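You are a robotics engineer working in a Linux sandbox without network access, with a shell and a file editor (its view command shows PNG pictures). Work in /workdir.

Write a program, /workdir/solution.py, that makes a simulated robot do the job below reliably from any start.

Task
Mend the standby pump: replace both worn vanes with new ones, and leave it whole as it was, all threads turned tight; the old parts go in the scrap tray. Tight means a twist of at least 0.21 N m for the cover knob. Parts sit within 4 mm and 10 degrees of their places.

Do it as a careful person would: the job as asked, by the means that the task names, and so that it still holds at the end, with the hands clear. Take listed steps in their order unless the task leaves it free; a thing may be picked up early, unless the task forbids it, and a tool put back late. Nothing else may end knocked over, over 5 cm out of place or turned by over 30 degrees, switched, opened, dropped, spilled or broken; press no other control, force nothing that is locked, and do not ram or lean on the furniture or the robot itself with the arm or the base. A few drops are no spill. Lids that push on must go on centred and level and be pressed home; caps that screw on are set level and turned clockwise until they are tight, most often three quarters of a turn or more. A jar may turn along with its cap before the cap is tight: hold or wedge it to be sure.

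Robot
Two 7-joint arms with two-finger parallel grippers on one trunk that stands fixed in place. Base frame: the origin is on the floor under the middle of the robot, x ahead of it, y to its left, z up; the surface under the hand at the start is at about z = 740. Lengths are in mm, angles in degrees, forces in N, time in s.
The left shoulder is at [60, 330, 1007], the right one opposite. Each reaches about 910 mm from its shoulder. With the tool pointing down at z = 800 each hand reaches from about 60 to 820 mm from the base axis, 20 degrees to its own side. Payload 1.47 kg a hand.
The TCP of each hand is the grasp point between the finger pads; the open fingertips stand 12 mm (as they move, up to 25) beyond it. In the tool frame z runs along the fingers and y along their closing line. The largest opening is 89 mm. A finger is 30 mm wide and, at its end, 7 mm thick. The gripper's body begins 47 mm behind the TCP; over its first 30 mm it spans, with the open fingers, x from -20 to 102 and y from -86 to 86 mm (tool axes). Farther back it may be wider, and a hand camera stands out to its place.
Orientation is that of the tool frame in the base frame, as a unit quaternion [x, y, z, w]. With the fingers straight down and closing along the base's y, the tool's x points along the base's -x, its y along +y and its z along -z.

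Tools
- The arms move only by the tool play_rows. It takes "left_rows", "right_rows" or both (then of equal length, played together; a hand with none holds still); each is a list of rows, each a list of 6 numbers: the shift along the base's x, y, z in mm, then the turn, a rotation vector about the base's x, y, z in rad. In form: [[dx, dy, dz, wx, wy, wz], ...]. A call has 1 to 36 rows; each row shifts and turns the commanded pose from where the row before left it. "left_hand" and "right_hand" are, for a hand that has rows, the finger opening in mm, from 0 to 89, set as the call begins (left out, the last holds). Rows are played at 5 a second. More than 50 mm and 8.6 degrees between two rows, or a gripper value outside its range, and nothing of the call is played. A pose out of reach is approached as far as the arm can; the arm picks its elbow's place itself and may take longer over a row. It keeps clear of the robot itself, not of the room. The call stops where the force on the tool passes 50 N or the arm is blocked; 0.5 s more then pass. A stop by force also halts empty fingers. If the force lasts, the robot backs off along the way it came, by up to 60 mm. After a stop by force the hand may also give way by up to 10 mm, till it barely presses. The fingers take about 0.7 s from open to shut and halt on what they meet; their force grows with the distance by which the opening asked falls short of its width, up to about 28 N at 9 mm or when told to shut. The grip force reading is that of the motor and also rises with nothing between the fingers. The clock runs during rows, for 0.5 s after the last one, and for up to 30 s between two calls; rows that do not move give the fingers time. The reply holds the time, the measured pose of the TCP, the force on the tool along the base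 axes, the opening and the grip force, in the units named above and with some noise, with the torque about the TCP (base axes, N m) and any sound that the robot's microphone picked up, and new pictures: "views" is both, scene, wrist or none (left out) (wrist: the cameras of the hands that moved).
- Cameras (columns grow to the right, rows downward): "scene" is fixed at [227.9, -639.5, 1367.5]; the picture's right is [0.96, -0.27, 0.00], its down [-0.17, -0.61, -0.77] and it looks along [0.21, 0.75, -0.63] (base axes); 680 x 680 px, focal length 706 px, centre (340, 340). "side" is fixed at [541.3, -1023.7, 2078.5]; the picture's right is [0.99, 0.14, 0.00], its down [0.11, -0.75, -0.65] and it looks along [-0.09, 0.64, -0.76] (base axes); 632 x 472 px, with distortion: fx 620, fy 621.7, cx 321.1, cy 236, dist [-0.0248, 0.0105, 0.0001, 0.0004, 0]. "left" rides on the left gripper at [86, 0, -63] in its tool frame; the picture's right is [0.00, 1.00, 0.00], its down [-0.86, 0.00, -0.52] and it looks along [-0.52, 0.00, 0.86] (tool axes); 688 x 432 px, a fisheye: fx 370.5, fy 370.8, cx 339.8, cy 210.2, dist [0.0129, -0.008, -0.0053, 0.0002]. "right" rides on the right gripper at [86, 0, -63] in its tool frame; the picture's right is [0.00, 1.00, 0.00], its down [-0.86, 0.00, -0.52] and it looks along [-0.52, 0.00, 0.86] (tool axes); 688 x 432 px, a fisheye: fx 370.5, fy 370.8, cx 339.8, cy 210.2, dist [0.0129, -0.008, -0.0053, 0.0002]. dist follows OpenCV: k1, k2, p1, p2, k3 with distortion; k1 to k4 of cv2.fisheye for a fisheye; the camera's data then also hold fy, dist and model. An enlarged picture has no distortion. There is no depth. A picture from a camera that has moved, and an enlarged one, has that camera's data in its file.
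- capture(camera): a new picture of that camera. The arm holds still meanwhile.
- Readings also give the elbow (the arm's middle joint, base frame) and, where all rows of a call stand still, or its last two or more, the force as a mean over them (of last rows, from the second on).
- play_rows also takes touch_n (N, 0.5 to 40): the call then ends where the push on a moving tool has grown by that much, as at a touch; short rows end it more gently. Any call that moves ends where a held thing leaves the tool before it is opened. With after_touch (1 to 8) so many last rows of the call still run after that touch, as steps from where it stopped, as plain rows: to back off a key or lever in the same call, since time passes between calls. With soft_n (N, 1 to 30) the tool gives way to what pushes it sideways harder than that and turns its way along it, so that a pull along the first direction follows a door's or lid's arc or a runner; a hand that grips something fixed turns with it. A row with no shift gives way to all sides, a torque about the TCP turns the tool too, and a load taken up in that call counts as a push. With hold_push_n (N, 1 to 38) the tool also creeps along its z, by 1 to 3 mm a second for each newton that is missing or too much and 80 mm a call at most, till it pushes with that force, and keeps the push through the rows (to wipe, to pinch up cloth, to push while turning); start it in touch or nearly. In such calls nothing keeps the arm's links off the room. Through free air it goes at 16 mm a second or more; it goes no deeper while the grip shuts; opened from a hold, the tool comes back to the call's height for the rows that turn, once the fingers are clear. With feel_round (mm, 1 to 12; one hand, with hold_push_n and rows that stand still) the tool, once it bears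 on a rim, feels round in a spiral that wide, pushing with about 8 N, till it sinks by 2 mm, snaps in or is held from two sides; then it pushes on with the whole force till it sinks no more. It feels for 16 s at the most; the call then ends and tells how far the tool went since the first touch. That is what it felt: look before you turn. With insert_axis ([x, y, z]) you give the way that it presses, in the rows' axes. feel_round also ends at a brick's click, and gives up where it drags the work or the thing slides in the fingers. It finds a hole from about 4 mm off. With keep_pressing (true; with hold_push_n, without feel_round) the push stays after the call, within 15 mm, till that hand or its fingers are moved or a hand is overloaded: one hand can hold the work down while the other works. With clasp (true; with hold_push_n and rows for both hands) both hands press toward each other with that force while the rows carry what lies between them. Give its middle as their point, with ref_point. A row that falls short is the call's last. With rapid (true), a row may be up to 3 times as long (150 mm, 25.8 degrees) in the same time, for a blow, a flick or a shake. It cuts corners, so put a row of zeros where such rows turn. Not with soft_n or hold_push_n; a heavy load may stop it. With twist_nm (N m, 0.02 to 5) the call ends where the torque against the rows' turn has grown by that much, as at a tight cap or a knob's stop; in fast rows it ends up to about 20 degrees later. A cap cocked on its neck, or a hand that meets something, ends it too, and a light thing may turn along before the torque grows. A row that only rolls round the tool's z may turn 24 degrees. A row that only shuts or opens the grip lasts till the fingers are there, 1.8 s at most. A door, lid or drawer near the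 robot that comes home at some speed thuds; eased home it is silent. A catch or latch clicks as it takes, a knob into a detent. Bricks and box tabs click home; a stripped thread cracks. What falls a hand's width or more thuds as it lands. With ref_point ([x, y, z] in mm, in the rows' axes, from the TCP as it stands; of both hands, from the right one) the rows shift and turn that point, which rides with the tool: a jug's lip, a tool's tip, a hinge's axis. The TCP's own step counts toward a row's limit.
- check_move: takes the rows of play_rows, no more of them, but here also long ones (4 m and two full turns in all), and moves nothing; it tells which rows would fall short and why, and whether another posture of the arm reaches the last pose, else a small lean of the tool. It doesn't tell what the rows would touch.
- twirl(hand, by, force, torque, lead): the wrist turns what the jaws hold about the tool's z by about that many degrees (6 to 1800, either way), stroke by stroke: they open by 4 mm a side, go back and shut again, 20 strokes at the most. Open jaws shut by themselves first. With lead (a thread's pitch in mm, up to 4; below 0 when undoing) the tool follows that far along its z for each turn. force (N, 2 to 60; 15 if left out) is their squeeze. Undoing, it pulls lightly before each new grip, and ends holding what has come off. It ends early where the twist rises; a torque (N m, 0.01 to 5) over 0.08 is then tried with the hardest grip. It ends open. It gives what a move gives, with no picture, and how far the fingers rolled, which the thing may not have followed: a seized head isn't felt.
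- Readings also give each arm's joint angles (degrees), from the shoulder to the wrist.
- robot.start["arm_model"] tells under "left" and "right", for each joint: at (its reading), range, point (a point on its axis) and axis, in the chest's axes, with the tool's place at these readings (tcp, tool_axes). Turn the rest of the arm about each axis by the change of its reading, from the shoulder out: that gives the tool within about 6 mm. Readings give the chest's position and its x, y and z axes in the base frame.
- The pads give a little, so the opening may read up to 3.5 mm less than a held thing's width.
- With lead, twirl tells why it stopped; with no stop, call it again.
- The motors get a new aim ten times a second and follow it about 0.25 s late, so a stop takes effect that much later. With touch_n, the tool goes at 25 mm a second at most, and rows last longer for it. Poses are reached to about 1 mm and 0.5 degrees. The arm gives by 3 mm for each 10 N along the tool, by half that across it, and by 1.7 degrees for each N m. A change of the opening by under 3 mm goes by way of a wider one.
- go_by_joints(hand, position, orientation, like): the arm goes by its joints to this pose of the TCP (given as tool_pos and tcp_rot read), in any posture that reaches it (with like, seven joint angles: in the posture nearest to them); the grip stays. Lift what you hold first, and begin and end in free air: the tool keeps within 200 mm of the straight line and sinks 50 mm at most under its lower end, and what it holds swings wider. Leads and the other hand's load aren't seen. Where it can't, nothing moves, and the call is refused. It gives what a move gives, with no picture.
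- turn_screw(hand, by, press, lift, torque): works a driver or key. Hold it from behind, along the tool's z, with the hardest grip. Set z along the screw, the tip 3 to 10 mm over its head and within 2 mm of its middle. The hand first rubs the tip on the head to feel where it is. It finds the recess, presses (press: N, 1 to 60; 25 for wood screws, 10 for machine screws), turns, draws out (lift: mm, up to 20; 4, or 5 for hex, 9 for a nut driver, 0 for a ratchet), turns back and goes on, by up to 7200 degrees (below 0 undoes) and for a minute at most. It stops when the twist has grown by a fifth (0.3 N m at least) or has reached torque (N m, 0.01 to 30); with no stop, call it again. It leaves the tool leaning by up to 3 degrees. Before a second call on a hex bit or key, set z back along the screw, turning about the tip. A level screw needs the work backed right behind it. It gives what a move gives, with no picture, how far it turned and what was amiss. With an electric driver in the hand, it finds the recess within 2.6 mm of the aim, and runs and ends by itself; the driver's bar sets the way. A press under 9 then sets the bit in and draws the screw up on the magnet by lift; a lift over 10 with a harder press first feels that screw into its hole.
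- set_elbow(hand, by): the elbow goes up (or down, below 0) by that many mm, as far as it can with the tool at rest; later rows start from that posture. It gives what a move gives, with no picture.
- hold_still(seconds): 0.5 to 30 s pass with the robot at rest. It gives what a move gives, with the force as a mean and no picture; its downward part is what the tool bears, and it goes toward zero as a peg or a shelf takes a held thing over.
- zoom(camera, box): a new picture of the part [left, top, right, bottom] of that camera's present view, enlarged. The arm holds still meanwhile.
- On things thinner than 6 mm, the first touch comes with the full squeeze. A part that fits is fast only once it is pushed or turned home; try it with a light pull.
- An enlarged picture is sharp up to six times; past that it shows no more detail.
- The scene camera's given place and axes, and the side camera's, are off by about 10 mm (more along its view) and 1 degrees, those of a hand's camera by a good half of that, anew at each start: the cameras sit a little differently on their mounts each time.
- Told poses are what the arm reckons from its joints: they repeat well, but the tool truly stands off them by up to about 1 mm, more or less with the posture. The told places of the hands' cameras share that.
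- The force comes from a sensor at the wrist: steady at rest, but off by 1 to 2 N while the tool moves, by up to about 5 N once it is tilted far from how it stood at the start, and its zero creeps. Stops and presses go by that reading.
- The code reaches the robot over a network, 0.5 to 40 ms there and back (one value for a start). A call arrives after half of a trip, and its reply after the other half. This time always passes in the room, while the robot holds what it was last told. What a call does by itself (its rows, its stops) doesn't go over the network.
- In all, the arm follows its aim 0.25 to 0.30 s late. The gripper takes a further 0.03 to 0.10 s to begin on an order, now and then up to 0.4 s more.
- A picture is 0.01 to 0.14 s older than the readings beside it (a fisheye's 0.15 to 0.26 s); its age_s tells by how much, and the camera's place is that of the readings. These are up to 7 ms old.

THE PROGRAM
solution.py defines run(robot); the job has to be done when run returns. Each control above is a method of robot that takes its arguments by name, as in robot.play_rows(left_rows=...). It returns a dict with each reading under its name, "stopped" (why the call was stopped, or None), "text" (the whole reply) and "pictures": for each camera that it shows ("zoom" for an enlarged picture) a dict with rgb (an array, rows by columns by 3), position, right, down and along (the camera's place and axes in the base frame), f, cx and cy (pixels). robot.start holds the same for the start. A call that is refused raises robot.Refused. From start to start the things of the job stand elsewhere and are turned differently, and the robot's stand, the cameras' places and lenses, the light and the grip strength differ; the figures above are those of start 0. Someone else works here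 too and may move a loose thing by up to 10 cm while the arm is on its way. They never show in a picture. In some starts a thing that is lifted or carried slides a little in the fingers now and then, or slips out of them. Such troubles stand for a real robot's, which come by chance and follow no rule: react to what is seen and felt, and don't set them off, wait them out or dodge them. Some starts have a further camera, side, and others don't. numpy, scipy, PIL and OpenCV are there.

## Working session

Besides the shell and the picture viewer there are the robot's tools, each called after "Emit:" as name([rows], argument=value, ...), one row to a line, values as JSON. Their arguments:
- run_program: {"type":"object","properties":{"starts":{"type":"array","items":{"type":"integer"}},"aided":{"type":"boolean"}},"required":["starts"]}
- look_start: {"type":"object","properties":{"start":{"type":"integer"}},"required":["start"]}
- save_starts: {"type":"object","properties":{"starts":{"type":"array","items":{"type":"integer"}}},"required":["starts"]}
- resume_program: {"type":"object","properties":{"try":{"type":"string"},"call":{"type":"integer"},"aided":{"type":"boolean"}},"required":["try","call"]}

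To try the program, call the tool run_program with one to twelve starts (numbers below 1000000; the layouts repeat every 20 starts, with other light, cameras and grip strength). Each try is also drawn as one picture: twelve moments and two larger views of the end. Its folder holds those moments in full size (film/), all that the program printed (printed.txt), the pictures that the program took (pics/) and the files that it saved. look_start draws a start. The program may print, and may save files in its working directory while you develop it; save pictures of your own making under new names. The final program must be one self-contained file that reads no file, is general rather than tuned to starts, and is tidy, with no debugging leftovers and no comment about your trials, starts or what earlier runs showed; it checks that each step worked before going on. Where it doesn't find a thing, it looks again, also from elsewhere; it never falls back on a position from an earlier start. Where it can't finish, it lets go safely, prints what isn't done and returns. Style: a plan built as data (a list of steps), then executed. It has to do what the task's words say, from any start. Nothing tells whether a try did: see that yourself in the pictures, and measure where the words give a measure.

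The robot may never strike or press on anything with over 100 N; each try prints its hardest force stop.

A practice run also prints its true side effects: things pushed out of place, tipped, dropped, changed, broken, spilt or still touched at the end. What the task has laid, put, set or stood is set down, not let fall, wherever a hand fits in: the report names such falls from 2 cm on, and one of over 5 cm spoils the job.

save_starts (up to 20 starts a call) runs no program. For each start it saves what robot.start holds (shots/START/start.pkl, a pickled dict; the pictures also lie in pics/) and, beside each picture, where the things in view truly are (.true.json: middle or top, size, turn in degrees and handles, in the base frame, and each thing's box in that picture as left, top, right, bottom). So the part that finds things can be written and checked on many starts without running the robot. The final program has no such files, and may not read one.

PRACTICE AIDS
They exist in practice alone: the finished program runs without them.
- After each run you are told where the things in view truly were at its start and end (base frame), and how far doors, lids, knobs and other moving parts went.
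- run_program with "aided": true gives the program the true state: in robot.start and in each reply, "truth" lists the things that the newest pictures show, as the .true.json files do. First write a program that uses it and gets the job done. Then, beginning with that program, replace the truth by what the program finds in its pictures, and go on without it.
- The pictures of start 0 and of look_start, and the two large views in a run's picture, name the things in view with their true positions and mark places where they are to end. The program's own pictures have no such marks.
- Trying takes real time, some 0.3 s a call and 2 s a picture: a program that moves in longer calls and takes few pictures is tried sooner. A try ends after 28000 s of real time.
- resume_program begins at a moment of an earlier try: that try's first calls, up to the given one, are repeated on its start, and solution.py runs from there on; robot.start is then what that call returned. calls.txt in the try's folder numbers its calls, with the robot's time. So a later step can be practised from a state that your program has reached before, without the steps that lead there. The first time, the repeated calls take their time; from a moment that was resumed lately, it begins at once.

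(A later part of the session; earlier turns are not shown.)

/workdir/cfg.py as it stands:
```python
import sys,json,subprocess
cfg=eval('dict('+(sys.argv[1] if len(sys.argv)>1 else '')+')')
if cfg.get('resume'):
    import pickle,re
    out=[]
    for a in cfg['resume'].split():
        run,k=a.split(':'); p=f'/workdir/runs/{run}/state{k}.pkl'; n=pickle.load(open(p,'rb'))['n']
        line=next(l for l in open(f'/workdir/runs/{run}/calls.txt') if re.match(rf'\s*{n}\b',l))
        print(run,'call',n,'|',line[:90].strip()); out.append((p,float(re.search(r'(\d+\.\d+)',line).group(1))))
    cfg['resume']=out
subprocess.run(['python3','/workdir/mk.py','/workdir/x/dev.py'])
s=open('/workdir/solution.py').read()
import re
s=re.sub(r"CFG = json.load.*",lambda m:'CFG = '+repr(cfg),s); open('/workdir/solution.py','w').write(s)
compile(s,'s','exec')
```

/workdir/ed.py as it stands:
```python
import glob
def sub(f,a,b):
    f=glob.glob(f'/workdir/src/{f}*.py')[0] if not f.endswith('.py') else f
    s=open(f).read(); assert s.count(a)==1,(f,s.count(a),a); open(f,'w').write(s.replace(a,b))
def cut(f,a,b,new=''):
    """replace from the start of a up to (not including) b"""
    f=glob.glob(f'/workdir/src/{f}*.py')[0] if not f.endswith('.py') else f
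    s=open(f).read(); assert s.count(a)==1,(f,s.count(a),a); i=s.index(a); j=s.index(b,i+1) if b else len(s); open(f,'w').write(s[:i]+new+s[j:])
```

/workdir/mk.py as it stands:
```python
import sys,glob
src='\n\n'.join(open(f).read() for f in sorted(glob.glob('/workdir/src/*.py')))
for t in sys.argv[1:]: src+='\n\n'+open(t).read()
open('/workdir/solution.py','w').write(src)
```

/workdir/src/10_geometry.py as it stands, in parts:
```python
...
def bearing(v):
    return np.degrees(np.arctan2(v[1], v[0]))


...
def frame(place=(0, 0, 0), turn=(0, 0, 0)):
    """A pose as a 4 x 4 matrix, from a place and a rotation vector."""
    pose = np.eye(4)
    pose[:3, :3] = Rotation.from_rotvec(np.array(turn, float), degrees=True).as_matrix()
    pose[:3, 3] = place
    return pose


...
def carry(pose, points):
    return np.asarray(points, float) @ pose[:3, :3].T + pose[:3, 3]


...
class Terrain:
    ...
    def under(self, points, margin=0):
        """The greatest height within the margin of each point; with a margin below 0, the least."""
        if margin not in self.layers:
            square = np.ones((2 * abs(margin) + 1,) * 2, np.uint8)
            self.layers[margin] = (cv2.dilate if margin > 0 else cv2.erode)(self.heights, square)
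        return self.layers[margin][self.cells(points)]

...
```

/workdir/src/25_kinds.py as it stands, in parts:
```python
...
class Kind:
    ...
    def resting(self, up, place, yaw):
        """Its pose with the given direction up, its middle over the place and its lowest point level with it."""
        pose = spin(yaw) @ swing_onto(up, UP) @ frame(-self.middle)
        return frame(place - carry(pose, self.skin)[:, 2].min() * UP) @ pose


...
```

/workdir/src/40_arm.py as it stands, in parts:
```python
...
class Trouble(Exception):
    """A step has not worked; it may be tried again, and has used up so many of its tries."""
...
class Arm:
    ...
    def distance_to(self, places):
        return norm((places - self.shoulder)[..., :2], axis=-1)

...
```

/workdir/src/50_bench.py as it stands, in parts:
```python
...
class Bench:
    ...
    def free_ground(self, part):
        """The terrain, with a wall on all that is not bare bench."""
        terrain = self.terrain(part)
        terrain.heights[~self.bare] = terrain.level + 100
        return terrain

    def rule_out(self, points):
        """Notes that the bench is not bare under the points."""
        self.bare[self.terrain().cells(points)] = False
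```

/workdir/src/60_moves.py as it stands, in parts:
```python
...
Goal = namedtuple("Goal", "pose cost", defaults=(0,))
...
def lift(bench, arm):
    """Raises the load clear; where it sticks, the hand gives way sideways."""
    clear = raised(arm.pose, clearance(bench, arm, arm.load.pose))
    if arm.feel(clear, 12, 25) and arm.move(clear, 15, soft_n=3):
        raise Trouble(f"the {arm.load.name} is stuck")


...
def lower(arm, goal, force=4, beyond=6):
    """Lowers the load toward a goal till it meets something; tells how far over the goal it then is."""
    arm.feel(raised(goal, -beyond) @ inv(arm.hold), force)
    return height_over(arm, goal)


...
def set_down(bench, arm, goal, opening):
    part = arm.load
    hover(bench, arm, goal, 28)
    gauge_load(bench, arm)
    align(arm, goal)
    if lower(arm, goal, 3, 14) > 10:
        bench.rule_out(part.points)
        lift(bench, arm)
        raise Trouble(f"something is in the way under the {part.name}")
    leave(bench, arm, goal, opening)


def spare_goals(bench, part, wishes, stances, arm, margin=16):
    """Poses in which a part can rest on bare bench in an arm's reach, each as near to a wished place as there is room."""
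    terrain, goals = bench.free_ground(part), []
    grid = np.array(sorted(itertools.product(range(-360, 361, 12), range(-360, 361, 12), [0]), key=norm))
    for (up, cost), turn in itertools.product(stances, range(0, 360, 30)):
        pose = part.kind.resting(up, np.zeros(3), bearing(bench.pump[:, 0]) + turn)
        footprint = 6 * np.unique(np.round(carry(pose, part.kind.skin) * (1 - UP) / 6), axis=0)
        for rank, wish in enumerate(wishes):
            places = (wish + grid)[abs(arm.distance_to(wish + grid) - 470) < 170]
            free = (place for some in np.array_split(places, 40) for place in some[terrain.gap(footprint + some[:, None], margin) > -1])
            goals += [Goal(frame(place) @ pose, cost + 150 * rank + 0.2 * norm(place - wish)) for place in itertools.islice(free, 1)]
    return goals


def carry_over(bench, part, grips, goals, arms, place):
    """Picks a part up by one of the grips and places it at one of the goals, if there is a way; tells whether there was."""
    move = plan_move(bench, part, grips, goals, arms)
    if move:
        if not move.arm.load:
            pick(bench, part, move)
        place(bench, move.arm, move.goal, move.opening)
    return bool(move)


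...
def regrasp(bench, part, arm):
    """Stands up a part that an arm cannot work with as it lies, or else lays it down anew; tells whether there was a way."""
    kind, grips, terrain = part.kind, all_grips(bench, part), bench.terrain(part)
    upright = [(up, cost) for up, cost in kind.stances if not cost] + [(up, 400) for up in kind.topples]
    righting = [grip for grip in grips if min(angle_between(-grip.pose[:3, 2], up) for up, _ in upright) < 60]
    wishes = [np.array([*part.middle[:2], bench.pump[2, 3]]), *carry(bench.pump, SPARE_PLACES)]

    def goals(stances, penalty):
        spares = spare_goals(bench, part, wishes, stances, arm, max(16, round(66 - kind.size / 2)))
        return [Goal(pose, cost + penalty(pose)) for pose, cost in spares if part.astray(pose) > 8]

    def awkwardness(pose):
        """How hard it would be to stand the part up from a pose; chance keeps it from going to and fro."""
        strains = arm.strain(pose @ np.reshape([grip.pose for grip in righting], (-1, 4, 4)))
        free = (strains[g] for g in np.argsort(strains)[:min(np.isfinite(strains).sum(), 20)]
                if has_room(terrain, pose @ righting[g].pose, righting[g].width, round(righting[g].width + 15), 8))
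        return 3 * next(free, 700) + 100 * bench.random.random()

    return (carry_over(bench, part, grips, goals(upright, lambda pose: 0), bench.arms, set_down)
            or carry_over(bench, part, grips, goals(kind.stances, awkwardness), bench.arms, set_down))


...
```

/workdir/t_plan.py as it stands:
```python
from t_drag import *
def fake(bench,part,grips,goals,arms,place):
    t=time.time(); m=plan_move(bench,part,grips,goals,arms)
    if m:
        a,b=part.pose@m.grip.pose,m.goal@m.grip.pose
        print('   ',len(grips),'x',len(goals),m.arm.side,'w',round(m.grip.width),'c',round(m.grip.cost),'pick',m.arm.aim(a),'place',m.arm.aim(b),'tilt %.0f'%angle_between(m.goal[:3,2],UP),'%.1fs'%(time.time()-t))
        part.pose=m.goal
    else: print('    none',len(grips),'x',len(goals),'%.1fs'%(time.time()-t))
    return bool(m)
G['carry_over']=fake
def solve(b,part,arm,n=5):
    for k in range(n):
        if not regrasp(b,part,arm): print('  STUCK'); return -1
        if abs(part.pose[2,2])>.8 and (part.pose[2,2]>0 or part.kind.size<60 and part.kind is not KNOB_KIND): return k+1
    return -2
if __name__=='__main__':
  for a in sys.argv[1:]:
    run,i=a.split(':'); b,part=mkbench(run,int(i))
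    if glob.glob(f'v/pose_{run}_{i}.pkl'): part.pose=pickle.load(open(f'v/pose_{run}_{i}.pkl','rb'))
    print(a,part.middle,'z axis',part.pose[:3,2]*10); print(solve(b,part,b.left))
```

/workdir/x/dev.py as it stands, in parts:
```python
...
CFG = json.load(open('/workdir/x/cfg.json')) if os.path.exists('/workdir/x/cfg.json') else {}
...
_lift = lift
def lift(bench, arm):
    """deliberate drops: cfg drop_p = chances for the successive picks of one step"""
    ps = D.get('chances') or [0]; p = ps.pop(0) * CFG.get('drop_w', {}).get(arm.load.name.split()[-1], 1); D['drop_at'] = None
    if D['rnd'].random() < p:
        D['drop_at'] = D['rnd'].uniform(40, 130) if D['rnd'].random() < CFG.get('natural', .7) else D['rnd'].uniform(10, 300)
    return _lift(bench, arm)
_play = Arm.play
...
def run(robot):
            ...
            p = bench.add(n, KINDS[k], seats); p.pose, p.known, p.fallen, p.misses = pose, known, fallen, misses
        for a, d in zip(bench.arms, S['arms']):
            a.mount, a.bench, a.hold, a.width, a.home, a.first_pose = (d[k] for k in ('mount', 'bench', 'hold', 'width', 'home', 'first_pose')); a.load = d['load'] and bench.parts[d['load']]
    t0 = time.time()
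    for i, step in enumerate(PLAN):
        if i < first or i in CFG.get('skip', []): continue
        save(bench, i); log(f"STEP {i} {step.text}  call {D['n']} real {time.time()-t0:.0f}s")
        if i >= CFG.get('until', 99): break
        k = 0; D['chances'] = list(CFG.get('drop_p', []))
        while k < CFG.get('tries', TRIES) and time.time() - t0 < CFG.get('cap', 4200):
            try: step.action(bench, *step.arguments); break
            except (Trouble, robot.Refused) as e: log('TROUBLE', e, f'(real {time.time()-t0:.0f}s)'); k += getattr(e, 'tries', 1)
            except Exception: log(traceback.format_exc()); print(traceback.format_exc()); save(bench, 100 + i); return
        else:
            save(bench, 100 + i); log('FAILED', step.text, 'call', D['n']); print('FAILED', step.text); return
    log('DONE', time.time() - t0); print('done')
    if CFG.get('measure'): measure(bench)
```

View /workdir/v/o.png

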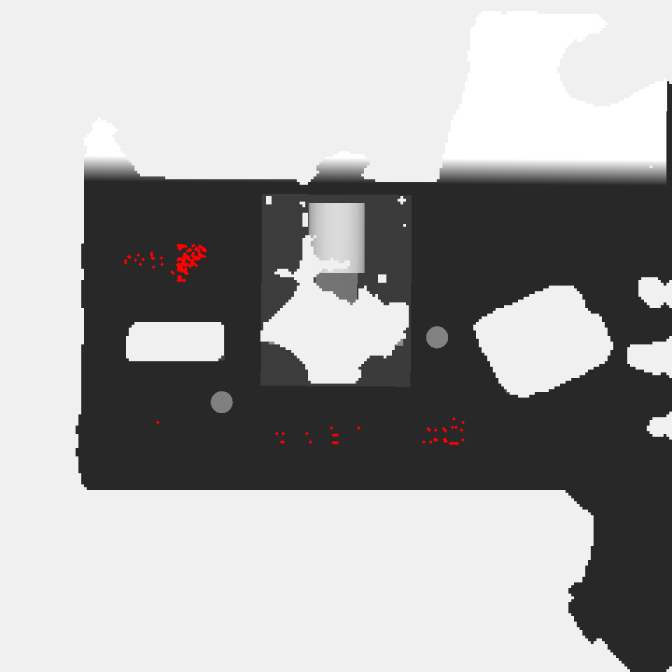

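```bash
cd /workdir; python3 - <<'E'
from ed import *
cut('60','''def spare_goals(''','''def carry_over''','''def spare_goals(bench, part, wishes, stances, arm, margin=16):
    """Poses in which a part can rest on bare bench in an arm's reach, each as near to a wished place as there is room."""
    terrain, goals = bench.free_ground(part), []
    places = terrain.places(np.s_[0:2 * terrain.HALF:4, 0:2 * terrain.HALF:4], terrain.level)
    taken, in_reach = np.uint8(terrain.under(places, margin) > terrain.level + 1), abs(arm.distance_to(places) - 470) < 170
    nearest_first = [np.argsort(norm(places - wish, axis=-1), axis=None) for wish in wishes]
    for (up, cost), turn in itertools.product(stances, range(0, 360, 30)):
        pose = part.kind.resting(up, np.zeros(3), bearing(bench.pump[:, 0]) + turn)
        half = int(part.kind.size / 8) + 1
        footprint = np.zeros((2 * half + 1,) * 2, np.uint8)
        footprint[tuple(np.round(carry(pose, part.kind.skin).T[:2] / 4).astype(int) + half)] = 1
        free = (in_reach & (cv2.dilate(taken, footprint) == 0)).ravel()
        for rank, order in enumerate(nearest_first if free.any() else []):
            place = places.reshape(-1, 3)[order[free[order].argmax()]]
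            goals.append(Goal(frame(place) @ pose, cost + 150 * rank + 0.2 * norm(place - wishes[rank])))
    return goals


''')
sub('60','for up, _ in upright) < 60]','for up, _ in upright) < 61]')
sub('60','''    if lower(arm, goal, 3, 14) > 10:
        bench.rule_out(part.points)
        lift(bench, arm)
        raise Trouble(f"something is in the way under the {part.name}")''','''    if abs(lower(arm, goal, 3, 14)) > 11:
        bench.rule_out(part.points)
        lift(bench, arm)
        raise Trouble(f"there is no level ground under the {part.name}")''')
E
time python3 t_plan.py 028_start200:38 028_start219:50 028_start213:28 028_start216:11 028_start206:17
```

```text
028_start200:38 [561.  162.6 772.7] z axis [-3.1 -4.7 -8.2]
    none 1077 x 960 3.3s
    1077 x 310 left w 11 c 345 pick [527.4 196.2 811.1 245.8 -15.1  12.8] place [540.  261.7 810.9 225.5 -10.8  17.1] tilt 145 3.1s
    1090 x 960 left w 35 c 300 pick [546.  178.7 814.5 140.2  52.9 -24.1] place [545.4 272.2 822.2 195.1 -57.9 -15.7] tilt 30 2.6s
2
028_start219:50 [492.5  61.7 772.5] z axis [ 3.2 -4.7 -8.2]
    none 1027 x 1070 3.3s
    1027 x 335 left w 11 c 345 pick [456.9  39.2 816.6 145.3 -20.2  -6.8] place [489.4 192.6 820.5  87.2 -14.9  17.6] tilt 145 3.0s
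    1142 x 1070 left w 35 c 300 pick [492.3 150.3 816.1 141.7  37.3 -42.3] place [538.9 233.4 809.2 158.2 -59.5  14. ] tilt 30 3.4s
2
028_start213:28 [ 433.3 -186.8  762.2] z axis [  0.   0. -10.]
    none 784 x 60 2.9s
    784 x 1548 right w 32 c 302 pick [ 437.  -206.8  767.   -79.6   54.1   10. ] place [ 450.6 -185.2  774.2 -240.2   36.4   20.9] tilt 83 7.9s
    327 x 60 right w 32 c 260 pick [ 427.6 -153.8  774.8 -246.5  -23.3  -27.3] place [ 458.8 -190.9  795.7 -225.2   35.3   35.1] tilt 0 1.5s
2
028_start216:11 [256.7 268.8 763. ] z axis [ -0.    0.2 -10. ]
    none 814 x 60 5.2s
    814 x 1560 left w 32 c 237 pick [258.5 288.3 767.   85.  -54.8   5. ] place [284.3 129.3 773.6 225.2 -29.1  28.8] tilt 83 9.1s
    336 x 60 left w 32 c 149 pick [265.5 110.4 768.6 225.2  31.2 -31. ] place [288.  133.1 784.1 225.2 -27.7  27.5] tilt 0 1.9s
2
028_start206:17 [407.6 308.8 754.9] z axis [-8.8  4.5  1.2]
    326 x 60 right w 32 c 235 pick [ 392.   311.6  774.1 -215.   -11.2  -44.6] place [ 389.5  298.1  779.4 -209.9   19.3   33.6] tilt 0 1.8s
1
real	1m19.308s
user	1m31.852s
sys	0m2.433s
```

```bash
cd /workdir; python3 - <<'E'
from ed import *
sub('60','''    if abs(lower(arm, goal, 3, 14)) > 11:''','''    if not -35 < lower(arm, goal, 3, 40) < 10:''')
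sub('x/dev.py','''    return _lift(bench, arm)''','''    if D.get('forced'): D['drop_at'] = D['rnd'].uniform(*D.pop('forced'))
    return _lift(bench, arm)''')
sub('x/dev.py',"""D['chances'] = list(CFG.get('drop_p', []))""","""D['chances'] = list(CFG.get('drop_p', [])); D['forced'] = CFG.get('drop_at', {}).get(i)""")
E
grep -n "STEP 8" -A14 runs/028_start219/log.txt | cut -c1-170; python3 cfg.py "drop_at={8:(105,145)},until=9,cap=3000"
```

```text
176:STEP 8 set the cover aside  call 185 real 1161s
177-   plan_move cover 2x6 -> left w28 o43 c0 pick [419.7 -89.4 856.   -0.5   0.   -0. ] place [546.6 149.6 806.   -0.5   0.   -0. ] (1.3s)
178-  #188 t689.6 17 r [ 279.5 -470.2 1035.3 -150.2   -0.    -0.1] F[0.9 1.  0.3] op47.1 J[ -6 -47 -18 142 -13  84 -47]  
179-  #189 t695.2 24 l [418.7 -89.3 892.4  -0.2  -0.1  -0. ] F[ 0.1 -0.2  0.6] op43.3 J[  54   20   -5  104    2   56 -132] {'left_hand': 43} 
180-   refit [47] COVER_KIND sup 0.71 at [419.7 -89.2 821.5] tilt 0.4 yaw -0.3 | err [-0.3  0.8  0.5] true tilt 0 yaw -90.0 (0.3s)
181-  #191 t696.7 3 l [419.4 -88.8 893.3  -0.3   0.1  -0.5] F[ 0.1 -0.3  0.6] op43.3  
182-  #192 t699.7 12 l [419.  -89.7 856.2  -0.3   0.1  -0.5] F[ 0.  -0.5  0.7] op43.3 J[  56   23   -7  107    3   51 -133] {'touch_n': 3} 
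183-  #193 t701.5 4 l [419.  -89.6 856.3  -0.2   0.   -0.3] F[-0.2 -0.7  0.7] op28.1 {'left_hand': 0} 
184-  #194 t704.6 12 l [419.5 -89.  906.1  -0.2   0.1  -0.5] F[ 0.  -0.5 -4.5] op28.1 J[  56   19   -7  103    2   58 -132] {'touch_n': 12} 
185-  #195 t708.7 16 l [456.3 -19.  905.3  -0.2   0.1  -0.3] F[ 0.2 -0.1 -4.3] op28.1 J[  50   14   -9  110    2   56 -140] {'touch_n': 12} 
186-   DELIBERATE DROP cover at [457.  -18.5 870.5] tilt 0.4 yaw -0.3 | err [-1.   0.5  0.5] true tilt 0 yaw -90.0
187-  #196 t710.1 4 l [460.9 -10.3 906.2  -0.2   0.1  -0.5] F[-0.1 -0.3  0.6] op39.5 {'left_hand': 40} 
188-  #197 t711.9 4 l [460.9 -10.4 906.2  -0.2   0.1  -0.5] F[-0.2 -0.4  0.5] op0.0 {'left_hand': 0} 
189-TROUBLE the cover slipped out of the left hand (real 1205s)
190-  #199 t714.5 8 l [444.2 -21.7 891.2  35.2   0.   -7.8] F[-0.2 -0.3  0.5] op0.0  
```

Emit:
run_program(starts=[300,301,302,304,306,307,311,312,313,314,316,319], aided=true)

```text
start 300: the program ran to its end; ended at 783 s after 227 calls; force stops 0; side effects: none; picture: runs/029_start300/film.png
truly, at the start (base frame, mm): pump cover middle [420.0, 10.0, 821.0], turned -90.0 degrees; carbon vane middle [410.0, 260.0, 762.0], turned 0.0 degrees; carbon vane middle [410.0, 200.0, 762.0], turned 0.0 degrees; cover knob middle [420.0, 92.0, 824.0], turned -90.0 degrees; cover knob middle [420.0, -72.0, 824.0], turned -90.0 degrees; scrap tray top [296.0, -188.0, 744.0], turned -91.0 degrees; scrap tray middle [296.0, -188.0, 752.0], turned -91.0 degrees; leaflet middle [734.0, -35.0, 873.0], turned -90.0 degrees; tin middle [480.0, -415.0, 749.0], turned -81.0 degrees; loupe middle [390.0, -425.0, 749.0], turned -90.0 degrees; tin middle [300.0, -420.0, 749.0], turned -115.0 degrees
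truly, at the end (base frame, mm): pump cover middle [522.0, 303.0, 771.0], turned 153.0 degrees; carbon vane middle [410.0, 260.0, 762.0], turned 0.0 degrees; carbon vane middle [410.0, 200.0, 762.0], turned 0.0 degrees; cover knob middle [344.0, 154.0, 762.0], turned -180.0 degrees; cover knob middle [420.0, -135.0, 762.0], turned -90.0 degrees; scrap tray top [296.0, -188.0, 744.0], turned -91.0 degrees; tin middle [300.0, -420.0, 749.0], turned -115.0 degrees; loupe middle [390.0, -425.0, 749.0], turned -90.0 degrees; tin middle [480.0, -415.0, 749.0], turned -81.0 degrees; scrap tray middle [296.0, -188.0, 752.0], turned -91.0 degrees
done

start 301: the program ran to its end; ended at 795 s after 226 calls; force stops 0; side effects: none; picture: runs/029_start301/film.png
truly, at the start (base frame, mm): pump cover middle [420.0, 10.0, 821.0], turned -90.0 degrees; carbon vane middle [410.0, 260.0, 762.0], turned 0.0 degrees; carbon vane middle [410.0, 200.0, 762.0], turned 0.0 degrees; cover knob middle [420.0, 92.0, 824.0], turned -90.0 degrees; cover knob middle [420.0, -72.0, 824.0], turned -90.0 degrees; scrap tray top [388.0, -236.0, 744.0], turned -85.0 degrees; scrap tray middle [388.0, -236.0, 752.0], turned -85.0 degrees
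truly, at the end (base frame, mm): pump cover middle [561.0, 222.0, 771.0], turned 60.0 degrees; carbon vane middle [437.0, -12.0, 795.0], turned -45.0 degrees; carbon vane middle [410.0, 260.0, 762.0], turned 0.0 degrees; carbon vane middle [403.0, -12.0, 795.0], turned -135.0 degrees; carbon vane middle [410.0, 200.0, 762.0], turned 0.0 degrees; cover knob middle [344.0, 154.0, 762.0], turned 178.0 degrees; cover knob middle [421.0, -134.0, 762.0], turned 142.0 degrees; worn vane middle [442.0, 27.0, 795.0], turned 47.0 degrees; worn vane middle [398.0, 27.0, 795.0], turned 135.0 degrees; scrap tray top [388.0, -236.0, 744.0], turned -85.0 degrees; leaflet middle [764.0, 67.0, 873.0], turned -88.0 degrees; tin middle [300.0, -420.0, 749.0], turned -115.0 degrees; loupe middle [390.0, -425.0, 749.0], turned -90.0 degrees; tin middle [480.0, -415.0, 749.0], turned -81.0 degrees; scrap tray middle [388.0, -236.0, 752.0], turned -85.0 degrees
done

start 302: the program ran to its end; ended at 746 s after 209 calls; force stops 0; side effects: none; picture: runs/029_start302/film.png
truly, at the start (base frame, mm): pump cover middle [420.0, 10.0, 821.0], turned -90.0 degrees; carbon vane middle [410.0, 260.0, 762.0], turned 0.0 degrees; carbon vane middle [410.0, 200.0, 762.0], turned 0.0 degrees; cover knob middle [420.0, 92.0, 824.0], turned -90.0 degrees; cover knob middle [420.0, -72.0, 824.0], turned -90.0 degrees; scrap tray top [469.0, -253.0, 744.0], turned -88.0 degrees; scrap tray middle [469.0, -253.0, 752.0], turned -88.0 degrees
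truly, at the end (base frame, mm): pump cover middle [559.0, 243.0, 771.0], turned 56.0 degrees; carbon vane middle [437.0, -12.0, 795.0], turned -45.0 degrees; carbon vane middle [410.0, 260.0, 762.0], turned 0.0 degrees; carbon vane middle [403.0, -12.0, 795.0], turned -135.0 degrees; carbon vane middle [410.0, 200.0, 762.0], turned 0.0 degrees; cover knob middle [344.0, 154.0, 762.0], turned -89.0 degrees; cover knob middle [420.0, -134.0, 762.0], turned -90.0 degrees; worn vane middle [442.0, 28.0, 795.0], turned 49.0 degrees; worn vane middle [398.0, 27.0, 795.0], turned 135.0 degrees; scrap tray top [469.0, -253.0, 744.0], turned -88.0 degrees; tin middle [300.0, -420.0, 749.0], turned -115.0 degrees; leaflet middle [754.0, 10.0, 873.0], turned -95.0 degrees; loupe middle [390.0, -425.0, 749.0], turned -90.0 degrees; tin middle [480.0, -415.0, 749.0], turned -81.0 degrees
done

start 304: the program ran to its end; ended at 729 s after 215 calls; force stops 0; side effects: none; picture: runs/029_start304/film.png
truly, at the start (base frame, mm): pump cover middle [420.0, 10.0, 821.0], turned -90.0 degrees; carbon vane middle [410.0, 260.0, 762.0], turned 0.0 degrees; carbon vane middle [410.0, 200.0, 762.0], turned 0.0 degrees; cover knob middle [420.0, 92.0, 824.0], turned -90.0 degrees; cover knob middle [420.0, -72.0, 824.0], turned -90.0 degrees; scrap tray top [454.0, -204.0, 744.0], turned -90.0 degrees; scrap tray middle [454.0, -204.0, 752.0], turned -90.0 degrees; leaflet middle [742.0, -12.0, 873.0], turned -86.0 degrees; tin middle [480.0, -415.0, 749.0], turned -81.0 degrees; loupe middle [390.0, -425.0, 749.0], turned -90.0 degrees; tin middle [300.0, -420.0, 749.0], turned -115.0 degrees
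truly, at the end (base frame, mm): pump cover middle [548.0, 234.0, 771.0], turned 56.0 degrees; carbon vane middle [437.0, -12.0, 795.0], turned -45.0 degrees; carbon vane middle [410.0, 260.0, 762.0], turned 0.0 degrees; carbon vane middle [403.0, -12.0, 795.0], turned -135.0 degrees; carbon vane middle [410.0, 200.0, 762.0], turned 0.0 degrees; cover knob middle [344.0, 154.0, 762.0], turned 179.0 degrees; cover knob middle [363.0, -134.0, 762.0], turned -90.0 degrees; worn vane middle [442.0, 27.0, 795.0], turned 45.0 degrees; worn vane middle [398.0, 27.0, 795.0], turned 135.0 degrees; scrap tray top [454.0, -204.0, 744.0], turned -90.0 degrees; tin middle [300.0, -420.0, 749.0], turned -115.0 degrees; loupe middle [390.0, -425.0, 749.0], turned -90.0 degrees; tin middle [480.0, -415.0, 749.0], turned -81.0 degrees; leaflet middle [745.0, -12.0, 873.0], turned -87.0 degrees; scrap tray middle [454.0, -204.0, 752.0], turned -90.0 degrees
done

start 306: the program ran to its end; ended at 750 s after 203 calls; force stops 0; side effects: none; picture: runs/029_start306/film.png
truly, at the start (base frame, mm): pump cover middle [470.0, 110.0, 821.0], turned -90.0 degrees; carbon vane middle [460.0, 360.0, 762.0], turned 0.0 degrees; carbon vane middle [460.0, 300.0, 762.0], turned 0.0 degrees; cover knob middle [470.0, 192.0, 824.0], turned -90.0 degrees; cover knob middle [470.0, 28.0, 824.0], turned -90.0 degrees; scrap tray top [379.0, -132.0, 744.0], turned -106.0 degrees; scrap tray middle [379.0, -132.0, 752.0], turned -106.0 degrees; tin middle [350.0, -320.0, 749.0], turned -115.0 degrees; loupe middle [440.0, -325.0, 749.0], turned -90.0 degrees
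truly, at the end (base frame, mm): pump cover middle [323.0, 60.0, 771.0], turned 102.0 degrees; carbon vane middle [460.0, 360.0, 762.0], turned 0.0 degrees; carbon vane middle [453.0, 88.0, 795.0], turned -135.0 degrees; carbon vane middle [460.0, 300.0, 762.0], turned 0.0 degrees; cover knob middle [394.0, 253.0, 762.0], turned 178.0 degrees; cover knob middle [470.0, -36.0, 762.0], turned -90.0 degrees; worn vane middle [492.0, 126.0, 795.0], turned 40.0 degrees; worn vane middle [448.0, 127.0, 795.0], turned 135.0 degrees; scrap tray top [379.0, -132.0, 744.0], turned -106.0 degrees; scrap tray middle [379.0, -132.0, 752.0], turned -106.0 degrees; tin middle [350.0, -320.0, 749.0], turned -115.0 degrees; loupe middle [440.0, -325.0, 749.0], turned -90.0 degrees
done

start 307: the program ran to its end; ended at 869 s after 248 calls; force stops 0; side effects: none; picture: runs/029_start307/film.png
truly, at the start (base frame, mm): pump cover middle [420.0, -40.0, 821.0], turned -90.0 degrees; carbon vane middle [410.0, 210.0, 762.0], turned 0.0 degrees; carbon vane middle [410.0, 150.0, 762.0], turned 0.0 degrees; cover knob middle [420.0, 42.0, 824.0], turned -90.0 degrees; cover knob middle [420.0, -122.0, 824.0], turned -90.0 degrees; scrap tray top [527.0, -305.0, 744.0], turned -118.0 degrees; scrap tray middle [527.0, -305.0, 752.0], turned -118.0 degrees
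truly, at the end (base frame, mm): pump cover middle [543.0, 200.0, 771.0], turned 60.0 degrees; carbon vane middle [437.0, -62.0, 795.0], turned -45.0 degrees; carbon vane middle [410.0, 210.0, 762.0], turned 0.0 degrees; carbon vane middle [403.0, -62.0, 795.0], turned -135.0 degrees; carbon vane middle [410.0, 150.0, 762.0], turned 0.0 degrees; cover knob middle [343.0, 102.0, 762.0], turned 150.0 degrees; cover knob middle [419.0, -184.0, 762.0], turned -141.0 degrees; worn vane middle [442.0, -23.0, 795.0], turned 47.0 degrees; worn vane middle [398.0, -23.0, 795.0], turned 135.0 degrees; scrap tray top [527.0, -305.0, 744.0], turned -118.0 degrees; leaflet middle [760.0, -28.0, 873.0], turned -88.0 degrees; tin middle [300.0, -470.0, 749.0], turned -115.0 degrees; loupe middle [390.0, -475.0, 749.0], turned -90.0 degrees; tin middle [480.0, -465.0, 749.0], turned -81.0 degrees
done

start 311: the program ran to its end; ended at 839 s after 253 calls; force stops 0; side effects: none; picture: runs/029_start311/film.png
truly, at the start (base frame, mm): pump cover middle [420.0, 110.0, 821.0], turned -90.0 degrees; carbon vane middle [410.0, 360.0, 762.0], turned 0.0 degrees; carbon vane middle [410.0, 300.0, 762.0], turned 0.0 degrees; cover knob middle [420.0, 192.0, 824.0], turned -90.0 degrees; cover knob middle [420.0, 28.0, 824.0], turned -90.0 degrees; scrap tray top [436.0, -86.0, 744.0], turned 6.0 degrees; scrap tray middle [436.0, -86.0, 752.0], turned 6.0 degrees; tin middle [480.0, -315.0, 749.0], turned -81.0 degrees; leaflet middle [758.0, 192.0, 873.0], turned -88.0 degrees; loupe middle [390.0, -325.0, 749.0], turned -90.0 degrees
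truly, at the end (base frame, mm): pump cover middle [565.0, 317.0, 771.0], turned 122.0 degrees; carbon vane middle [437.0, 88.0, 795.0], turned -45.0 degrees; carbon vane middle [410.0, 360.0, 762.0], turned 0.0 degrees; carbon vane middle [403.0, 88.0, 795.0], turned -135.0 degrees; carbon vane middle [410.0, 300.0, 762.0], turned 0.0 degrees; cover knob middle [352.0, 250.0, 762.0], turned 178.0 degrees; cover knob middle [331.0, -31.0, 762.0], turned -90.0 degrees; worn vane middle [442.0, 127.0, 795.0], turned 46.0 degrees; worn vane middle [398.0, 127.0, 795.0], turned 135.0 degrees; scrap tray top [436.0, -86.0, 744.0], turned 6.0 degrees; leaflet middle [758.0, 192.0, 873.0], turned -88.0 degrees; tin middle [300.0, -320.0, 749.0], turned -115.0 degrees; loupe middle [390.0, -325.0, 749.0], turned -90.0 degrees; tin middle [480.0, -315.0, 749.0], turned -81.0 degrees
done

start 312: the program ran to its end; ended at 1243 s after 448 calls; force stops 0; side effects: none; picture: runs/029_start312/film.png
truly, at the start (base frame, mm): pump cover middle [470.0, 110.0, 821.0], turned -90.0 degrees; carbon vane middle [460.0, 360.0, 762.0], turned 0.0 degrees; carbon vane middle [460.0, 300.0, 762.0], turned 0.0 degrees; cover knob middle [470.0, 192.0, 824.0], turned -90.0 degrees; cover knob middle [470.0, 28.0, 824.0], turned -90.0 degrees; scrap tray top [435.0, -71.0, 744.0], turned 2.0 degrees; scrap tray middle [435.0, -71.0, 752.0], turned 2.0 degrees; tin middle [530.0, -315.0, 749.0], turned -81.0 degrees; loupe middle [440.0, -325.0, 749.0], turned -90.0 degrees; tin middle [350.0, -320.0, 749.0], turned -115.0 degrees; leaflet middle [802.0, 83.0, 873.0], turned -88.0 degrees
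truly, at the end (base frame, mm): pump cover middle [656.0, 298.0, 793.0], turned -11.0 degrees; carbon vane middle [487.0, 88.0, 795.0], turned -45.0 degrees; carbon vane middle [460.0, 360.0, 762.0], turned 0.0 degrees; carbon vane middle [453.0, 88.0, 795.0], turned -135.0 degrees; carbon vane middle [460.0, 300.0, 762.0], turned 0.0 degrees; cover knob middle [395.0, 253.0, 762.0], turned 179.0 degrees; cover knob middle [539.0, -34.0, 762.0], turned -90.0 degrees; worn vane middle [491.0, 127.0, 795.0], turned 47.0 degrees; worn vane middle [448.0, 127.0, 795.0], turned 135.0 degrees; scrap tray top [435.0, -71.0, 744.0], turned 2.0 degrees; tin middle [350.0, -320.0, 749.0], turned -115.0 degrees; loupe middle [440.0, -325.0, 749.0], turned -90.0 degrees; scrap tray middle [435.0, -71.0, 752.0], turned 2.0 degrees; tin middle [530.0, -315.0, 749.0], turned -81.0 degrees
FAILED set the cover aside

start 313: the program ran to its end; ended at 785 s after 228 calls; force stops 0; side effects: none; picture: runs/029_start313/film.png
truly, at the start (base frame, mm): pump cover middle [420.0, 10.0, 821.0], turned -90.0 degrees; carbon vane middle [410.0, 260.0, 762.0], turned 0.0 degrees; carbon vane middle [410.0, 200.0, 762.0], turned 0.0 degrees; cover knob middle [420.0, 92.0, 824.0], turned -90.0 degrees; cover knob middle [420.0, -72.0, 824.0], turned -90.0 degrees; scrap tray top [328.0, -215.0, 744.0], turned -89.0 degrees; scrap tray middle [328.0, -215.0, 752.0], turned -89.0 degrees; tin middle [480.0, -415.0, 749.0], turned -81.0 degrees; loupe middle [390.0, -425.0, 749.0], turned -90.0 degrees; tin middle [300.0, -420.0, 749.0], turned -115.0 degrees; leaflet middle [738.0, 109.0, 873.0], turned -83.0 degrees
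truly, at the end (base frame, mm): pump cover middle [266.0, 10.0, 771.0], turned -61.0 degrees; carbon vane middle [437.0, -12.0, 795.0], turned -45.0 degrees; carbon vane middle [410.0, 260.0, 762.0], turned 0.0 degrees; carbon vane middle [403.0, -12.0, 795.0], turned -135.0 degrees; carbon vane middle [410.0, 200.0, 762.0], turned 0.0 degrees; cover knob middle [349.0, 153.0, 762.0], turned 174.0 degrees; cover knob middle [421.0, -135.0, 762.0], turned 149.0 degrees; worn vane middle [442.0, 27.0, 795.0], turned 46.0 degrees; worn vane middle [398.0, 27.0, 795.0], turned 135.0 degrees; scrap tray top [328.0, -215.0, 744.0], turned -89.0 degrees; tin middle [300.0, -420.0, 749.0], turned -115.0 degrees; scrap tray middle [328.0, -215.0, 752.0], turned -89.0 degrees; loupe middle [390.0, -425.0, 749.0], turned -90.0 degrees; tin middle [480.0, -415.0, 749.0], turned -81.0 degrees
done

start 314: the program ran to its end; ended at 727 s after 193 calls; force stops 0; side effects: none; picture: runs/029_start314/film.png
truly, at the start (base frame, mm): pump cover middle [420.0, -90.0, 821.0], turned -90.0 degrees; carbon vane middle [410.0, 160.0, 762.0], turned 0.0 degrees; carbon vane middle [410.0, 100.0, 762.0], turned 0.0 degrees; cover knob middle [420.0, -8.0, 824.0], turned -90.0 degrees; cover knob middle [420.0, -172.0, 824.0], turned -90.0 degrees; scrap tray top [536.0, -324.0, 744.0], turned -123.0 degrees; leaflet middle [747.0, -95.0, 873.0], turned -92.0 degrees; scrap tray middle [536.0, -324.0, 752.0], turned -123.0 degrees; loupe middle [390.0, -525.0, 749.0], turned -90.0 degrees; tin middle [300.0, -520.0, 749.0], turned -115.0 degrees; tin middle [480.0, -515.0, 749.0], turned -81.0 degrees
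truly, at the end (base frame, mm): pump cover middle [526.0, 179.0, 771.0], turned 150.0 degrees; carbon vane middle [437.0, -112.0, 795.0], turned -45.0 degrees; carbon vane middle [410.0, 160.0, 762.0], turned 0.0 degrees; carbon vane middle [403.0, -112.0, 795.0], turned -135.0 degrees; carbon vane middle [410.0, 100.0, 762.0], turned 0.0 degrees; cover knob middle [344.0, 53.0, 762.0], turned 148.0 degrees; cover knob middle [422.0, -234.0, 762.0], turned 132.0 degrees; worn vane middle [442.0, -72.0, 795.0], turned 45.0 degrees; worn vane middle [398.0, -73.0, 795.0], turned 135.0 degrees; scrap tray top [536.0, -324.0, 744.0], turned -123.0 degrees; tin middle [300.0, -520.0, 749.0], turned -115.0 degrees; loupe middle [390.0, -525.0, 749.0], turned -90.0 degrees; tin middle [480.0, -515.0, 749.0], turned -81.0 degrees; leaflet middle [751.0, -96.0, 873.0], turned -92.0 degrees
done

start 316: the program ran to its end; ended at 769 s after 222 calls; force stops 0; side effects: none; picture: runs/029_start316/film.png
truly, at the start (base frame, mm): pump cover middle [420.0, 60.0, 821.0], turned -90.0 degrees; carbon vane middle [410.0, 310.0, 762.0], turned 0.0 degrees; carbon vane middle [410.0, 250.0, 762.0], turned 0.0 degrees; cover knob middle [420.0, 142.0, 824.0], turned -90.0 degrees; cover knob middle [420.0, -22.0, 824.0], turned -90.0 degrees; scrap tray top [476.0, -207.0, 744.0], turned -110.0 degrees; scrap tray middle [476.0, -207.0, 752.0], turned -110.0 degrees; tin middle [480.0, -365.0, 749.0], turned -81.0 degrees; leaflet middle [743.0, 41.0, 873.0], turned -93.0 degrees; loupe middle [390.0, -375.0, 749.0], turned -90.0 degrees; tin middle [300.0, -370.0, 749.0], turned -115.0 degrees
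truly, at the end (base frame, mm): pump cover middle [561.0, 281.0, 771.0], turned 57.0 degrees; carbon vane middle [437.0, 38.0, 795.0], turned -45.0 degrees; carbon vane middle [410.0, 310.0, 762.0], turned 0.0 degrees; carbon vane middle [403.0, 38.0, 795.0], turned -135.0 degrees; carbon vane middle [410.0, 249.0, 762.0], turned 0.0 degrees; cover knob middle [345.0, 203.0, 762.0], turned 178.0 degrees; cover knob middle [421.0, -85.0, 762.0], turned -90.0 degrees; worn vane middle [441.0, 76.0, 795.0], turned 48.0 degrees; worn vane middle [398.0, 77.0, 795.0], turned 135.0 degrees; scrap tray top [476.0, -207.0, 744.0], turned -110.0 degrees; tin middle [300.0, -370.0, 749.0], turned -115.0 degrees; loupe middle [390.0, -375.0, 749.0], turned -90.0 degrees; leaflet middle [744.0, 41.0, 873.0], turned -93.0 degrees; tin middle [480.0, -365.0, 749.0], turned -81.0 degrees; scrap tray middle [476.0, -207.0, 752.0], turned -110.0 degrees
done

start 319: the program ran to its end; ended at 749 s after 219 calls; force stops 0; side effects: none; picture: runs/029_start319/film.png
truly, at the start (base frame, mm): pump cover middle [420.0, -90.0, 821.0], turned -90.0 degrees; carbon vane middle [410.0, 160.0, 762.0], turned 0.0 degrees; carbon vane middle [410.0, 100.0, 762.0], turned 0.0 degrees; cover knob middle [420.0, -8.0, 824.0], turned -90.0 degrees; cover knob middle [420.0, -172.0, 824.0], turned -90.0 degrees; scrap tray top [414.0, -367.0, 744.0], turned -64.0 degrees; leaflet middle [735.0, -25.0, 873.0], turned -91.0 degrees; scrap tray middle [414.0, -367.0, 752.0], turned -64.0 degrees
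truly, at the end (base frame, mm): pump cover middle [303.0, 133.0, 771.0], turned -117.0 degrees; carbon vane middle [437.0, -112.0, 795.0], turned -45.0 degrees; carbon vane middle [410.0, 160.0, 762.0], turned 0.0 degrees; carbon vane middle [403.0, -112.0, 795.0], turned -135.0 degrees; carbon vane middle [410.0, 100.0, 762.0], turned 0.0 degrees; cover knob middle [343.0, 54.0, 762.0], turned -89.0 degrees; cover knob middle [421.0, -234.0, 762.0], turned 131.0 degrees; worn vane middle [442.0, -73.0, 795.0], turned 47.0 degrees; worn vane middle [398.0, -73.0, 795.0], turned 135.0 degrees; scrap tray top [414.0, -367.0, 744.0], turned -64.0 degrees; tin middle [300.0, -520.0, 749.0], turned -115.0 degrees; loupe middle [390.0, -525.0, 749.0], turned -90.0 degrees; scrap tray middle [414.0, -367.0, 752.0], turned -64.0 degrees; tin middle [480.0, -515.0, 749.0], turned -81.0 degrees
done
```

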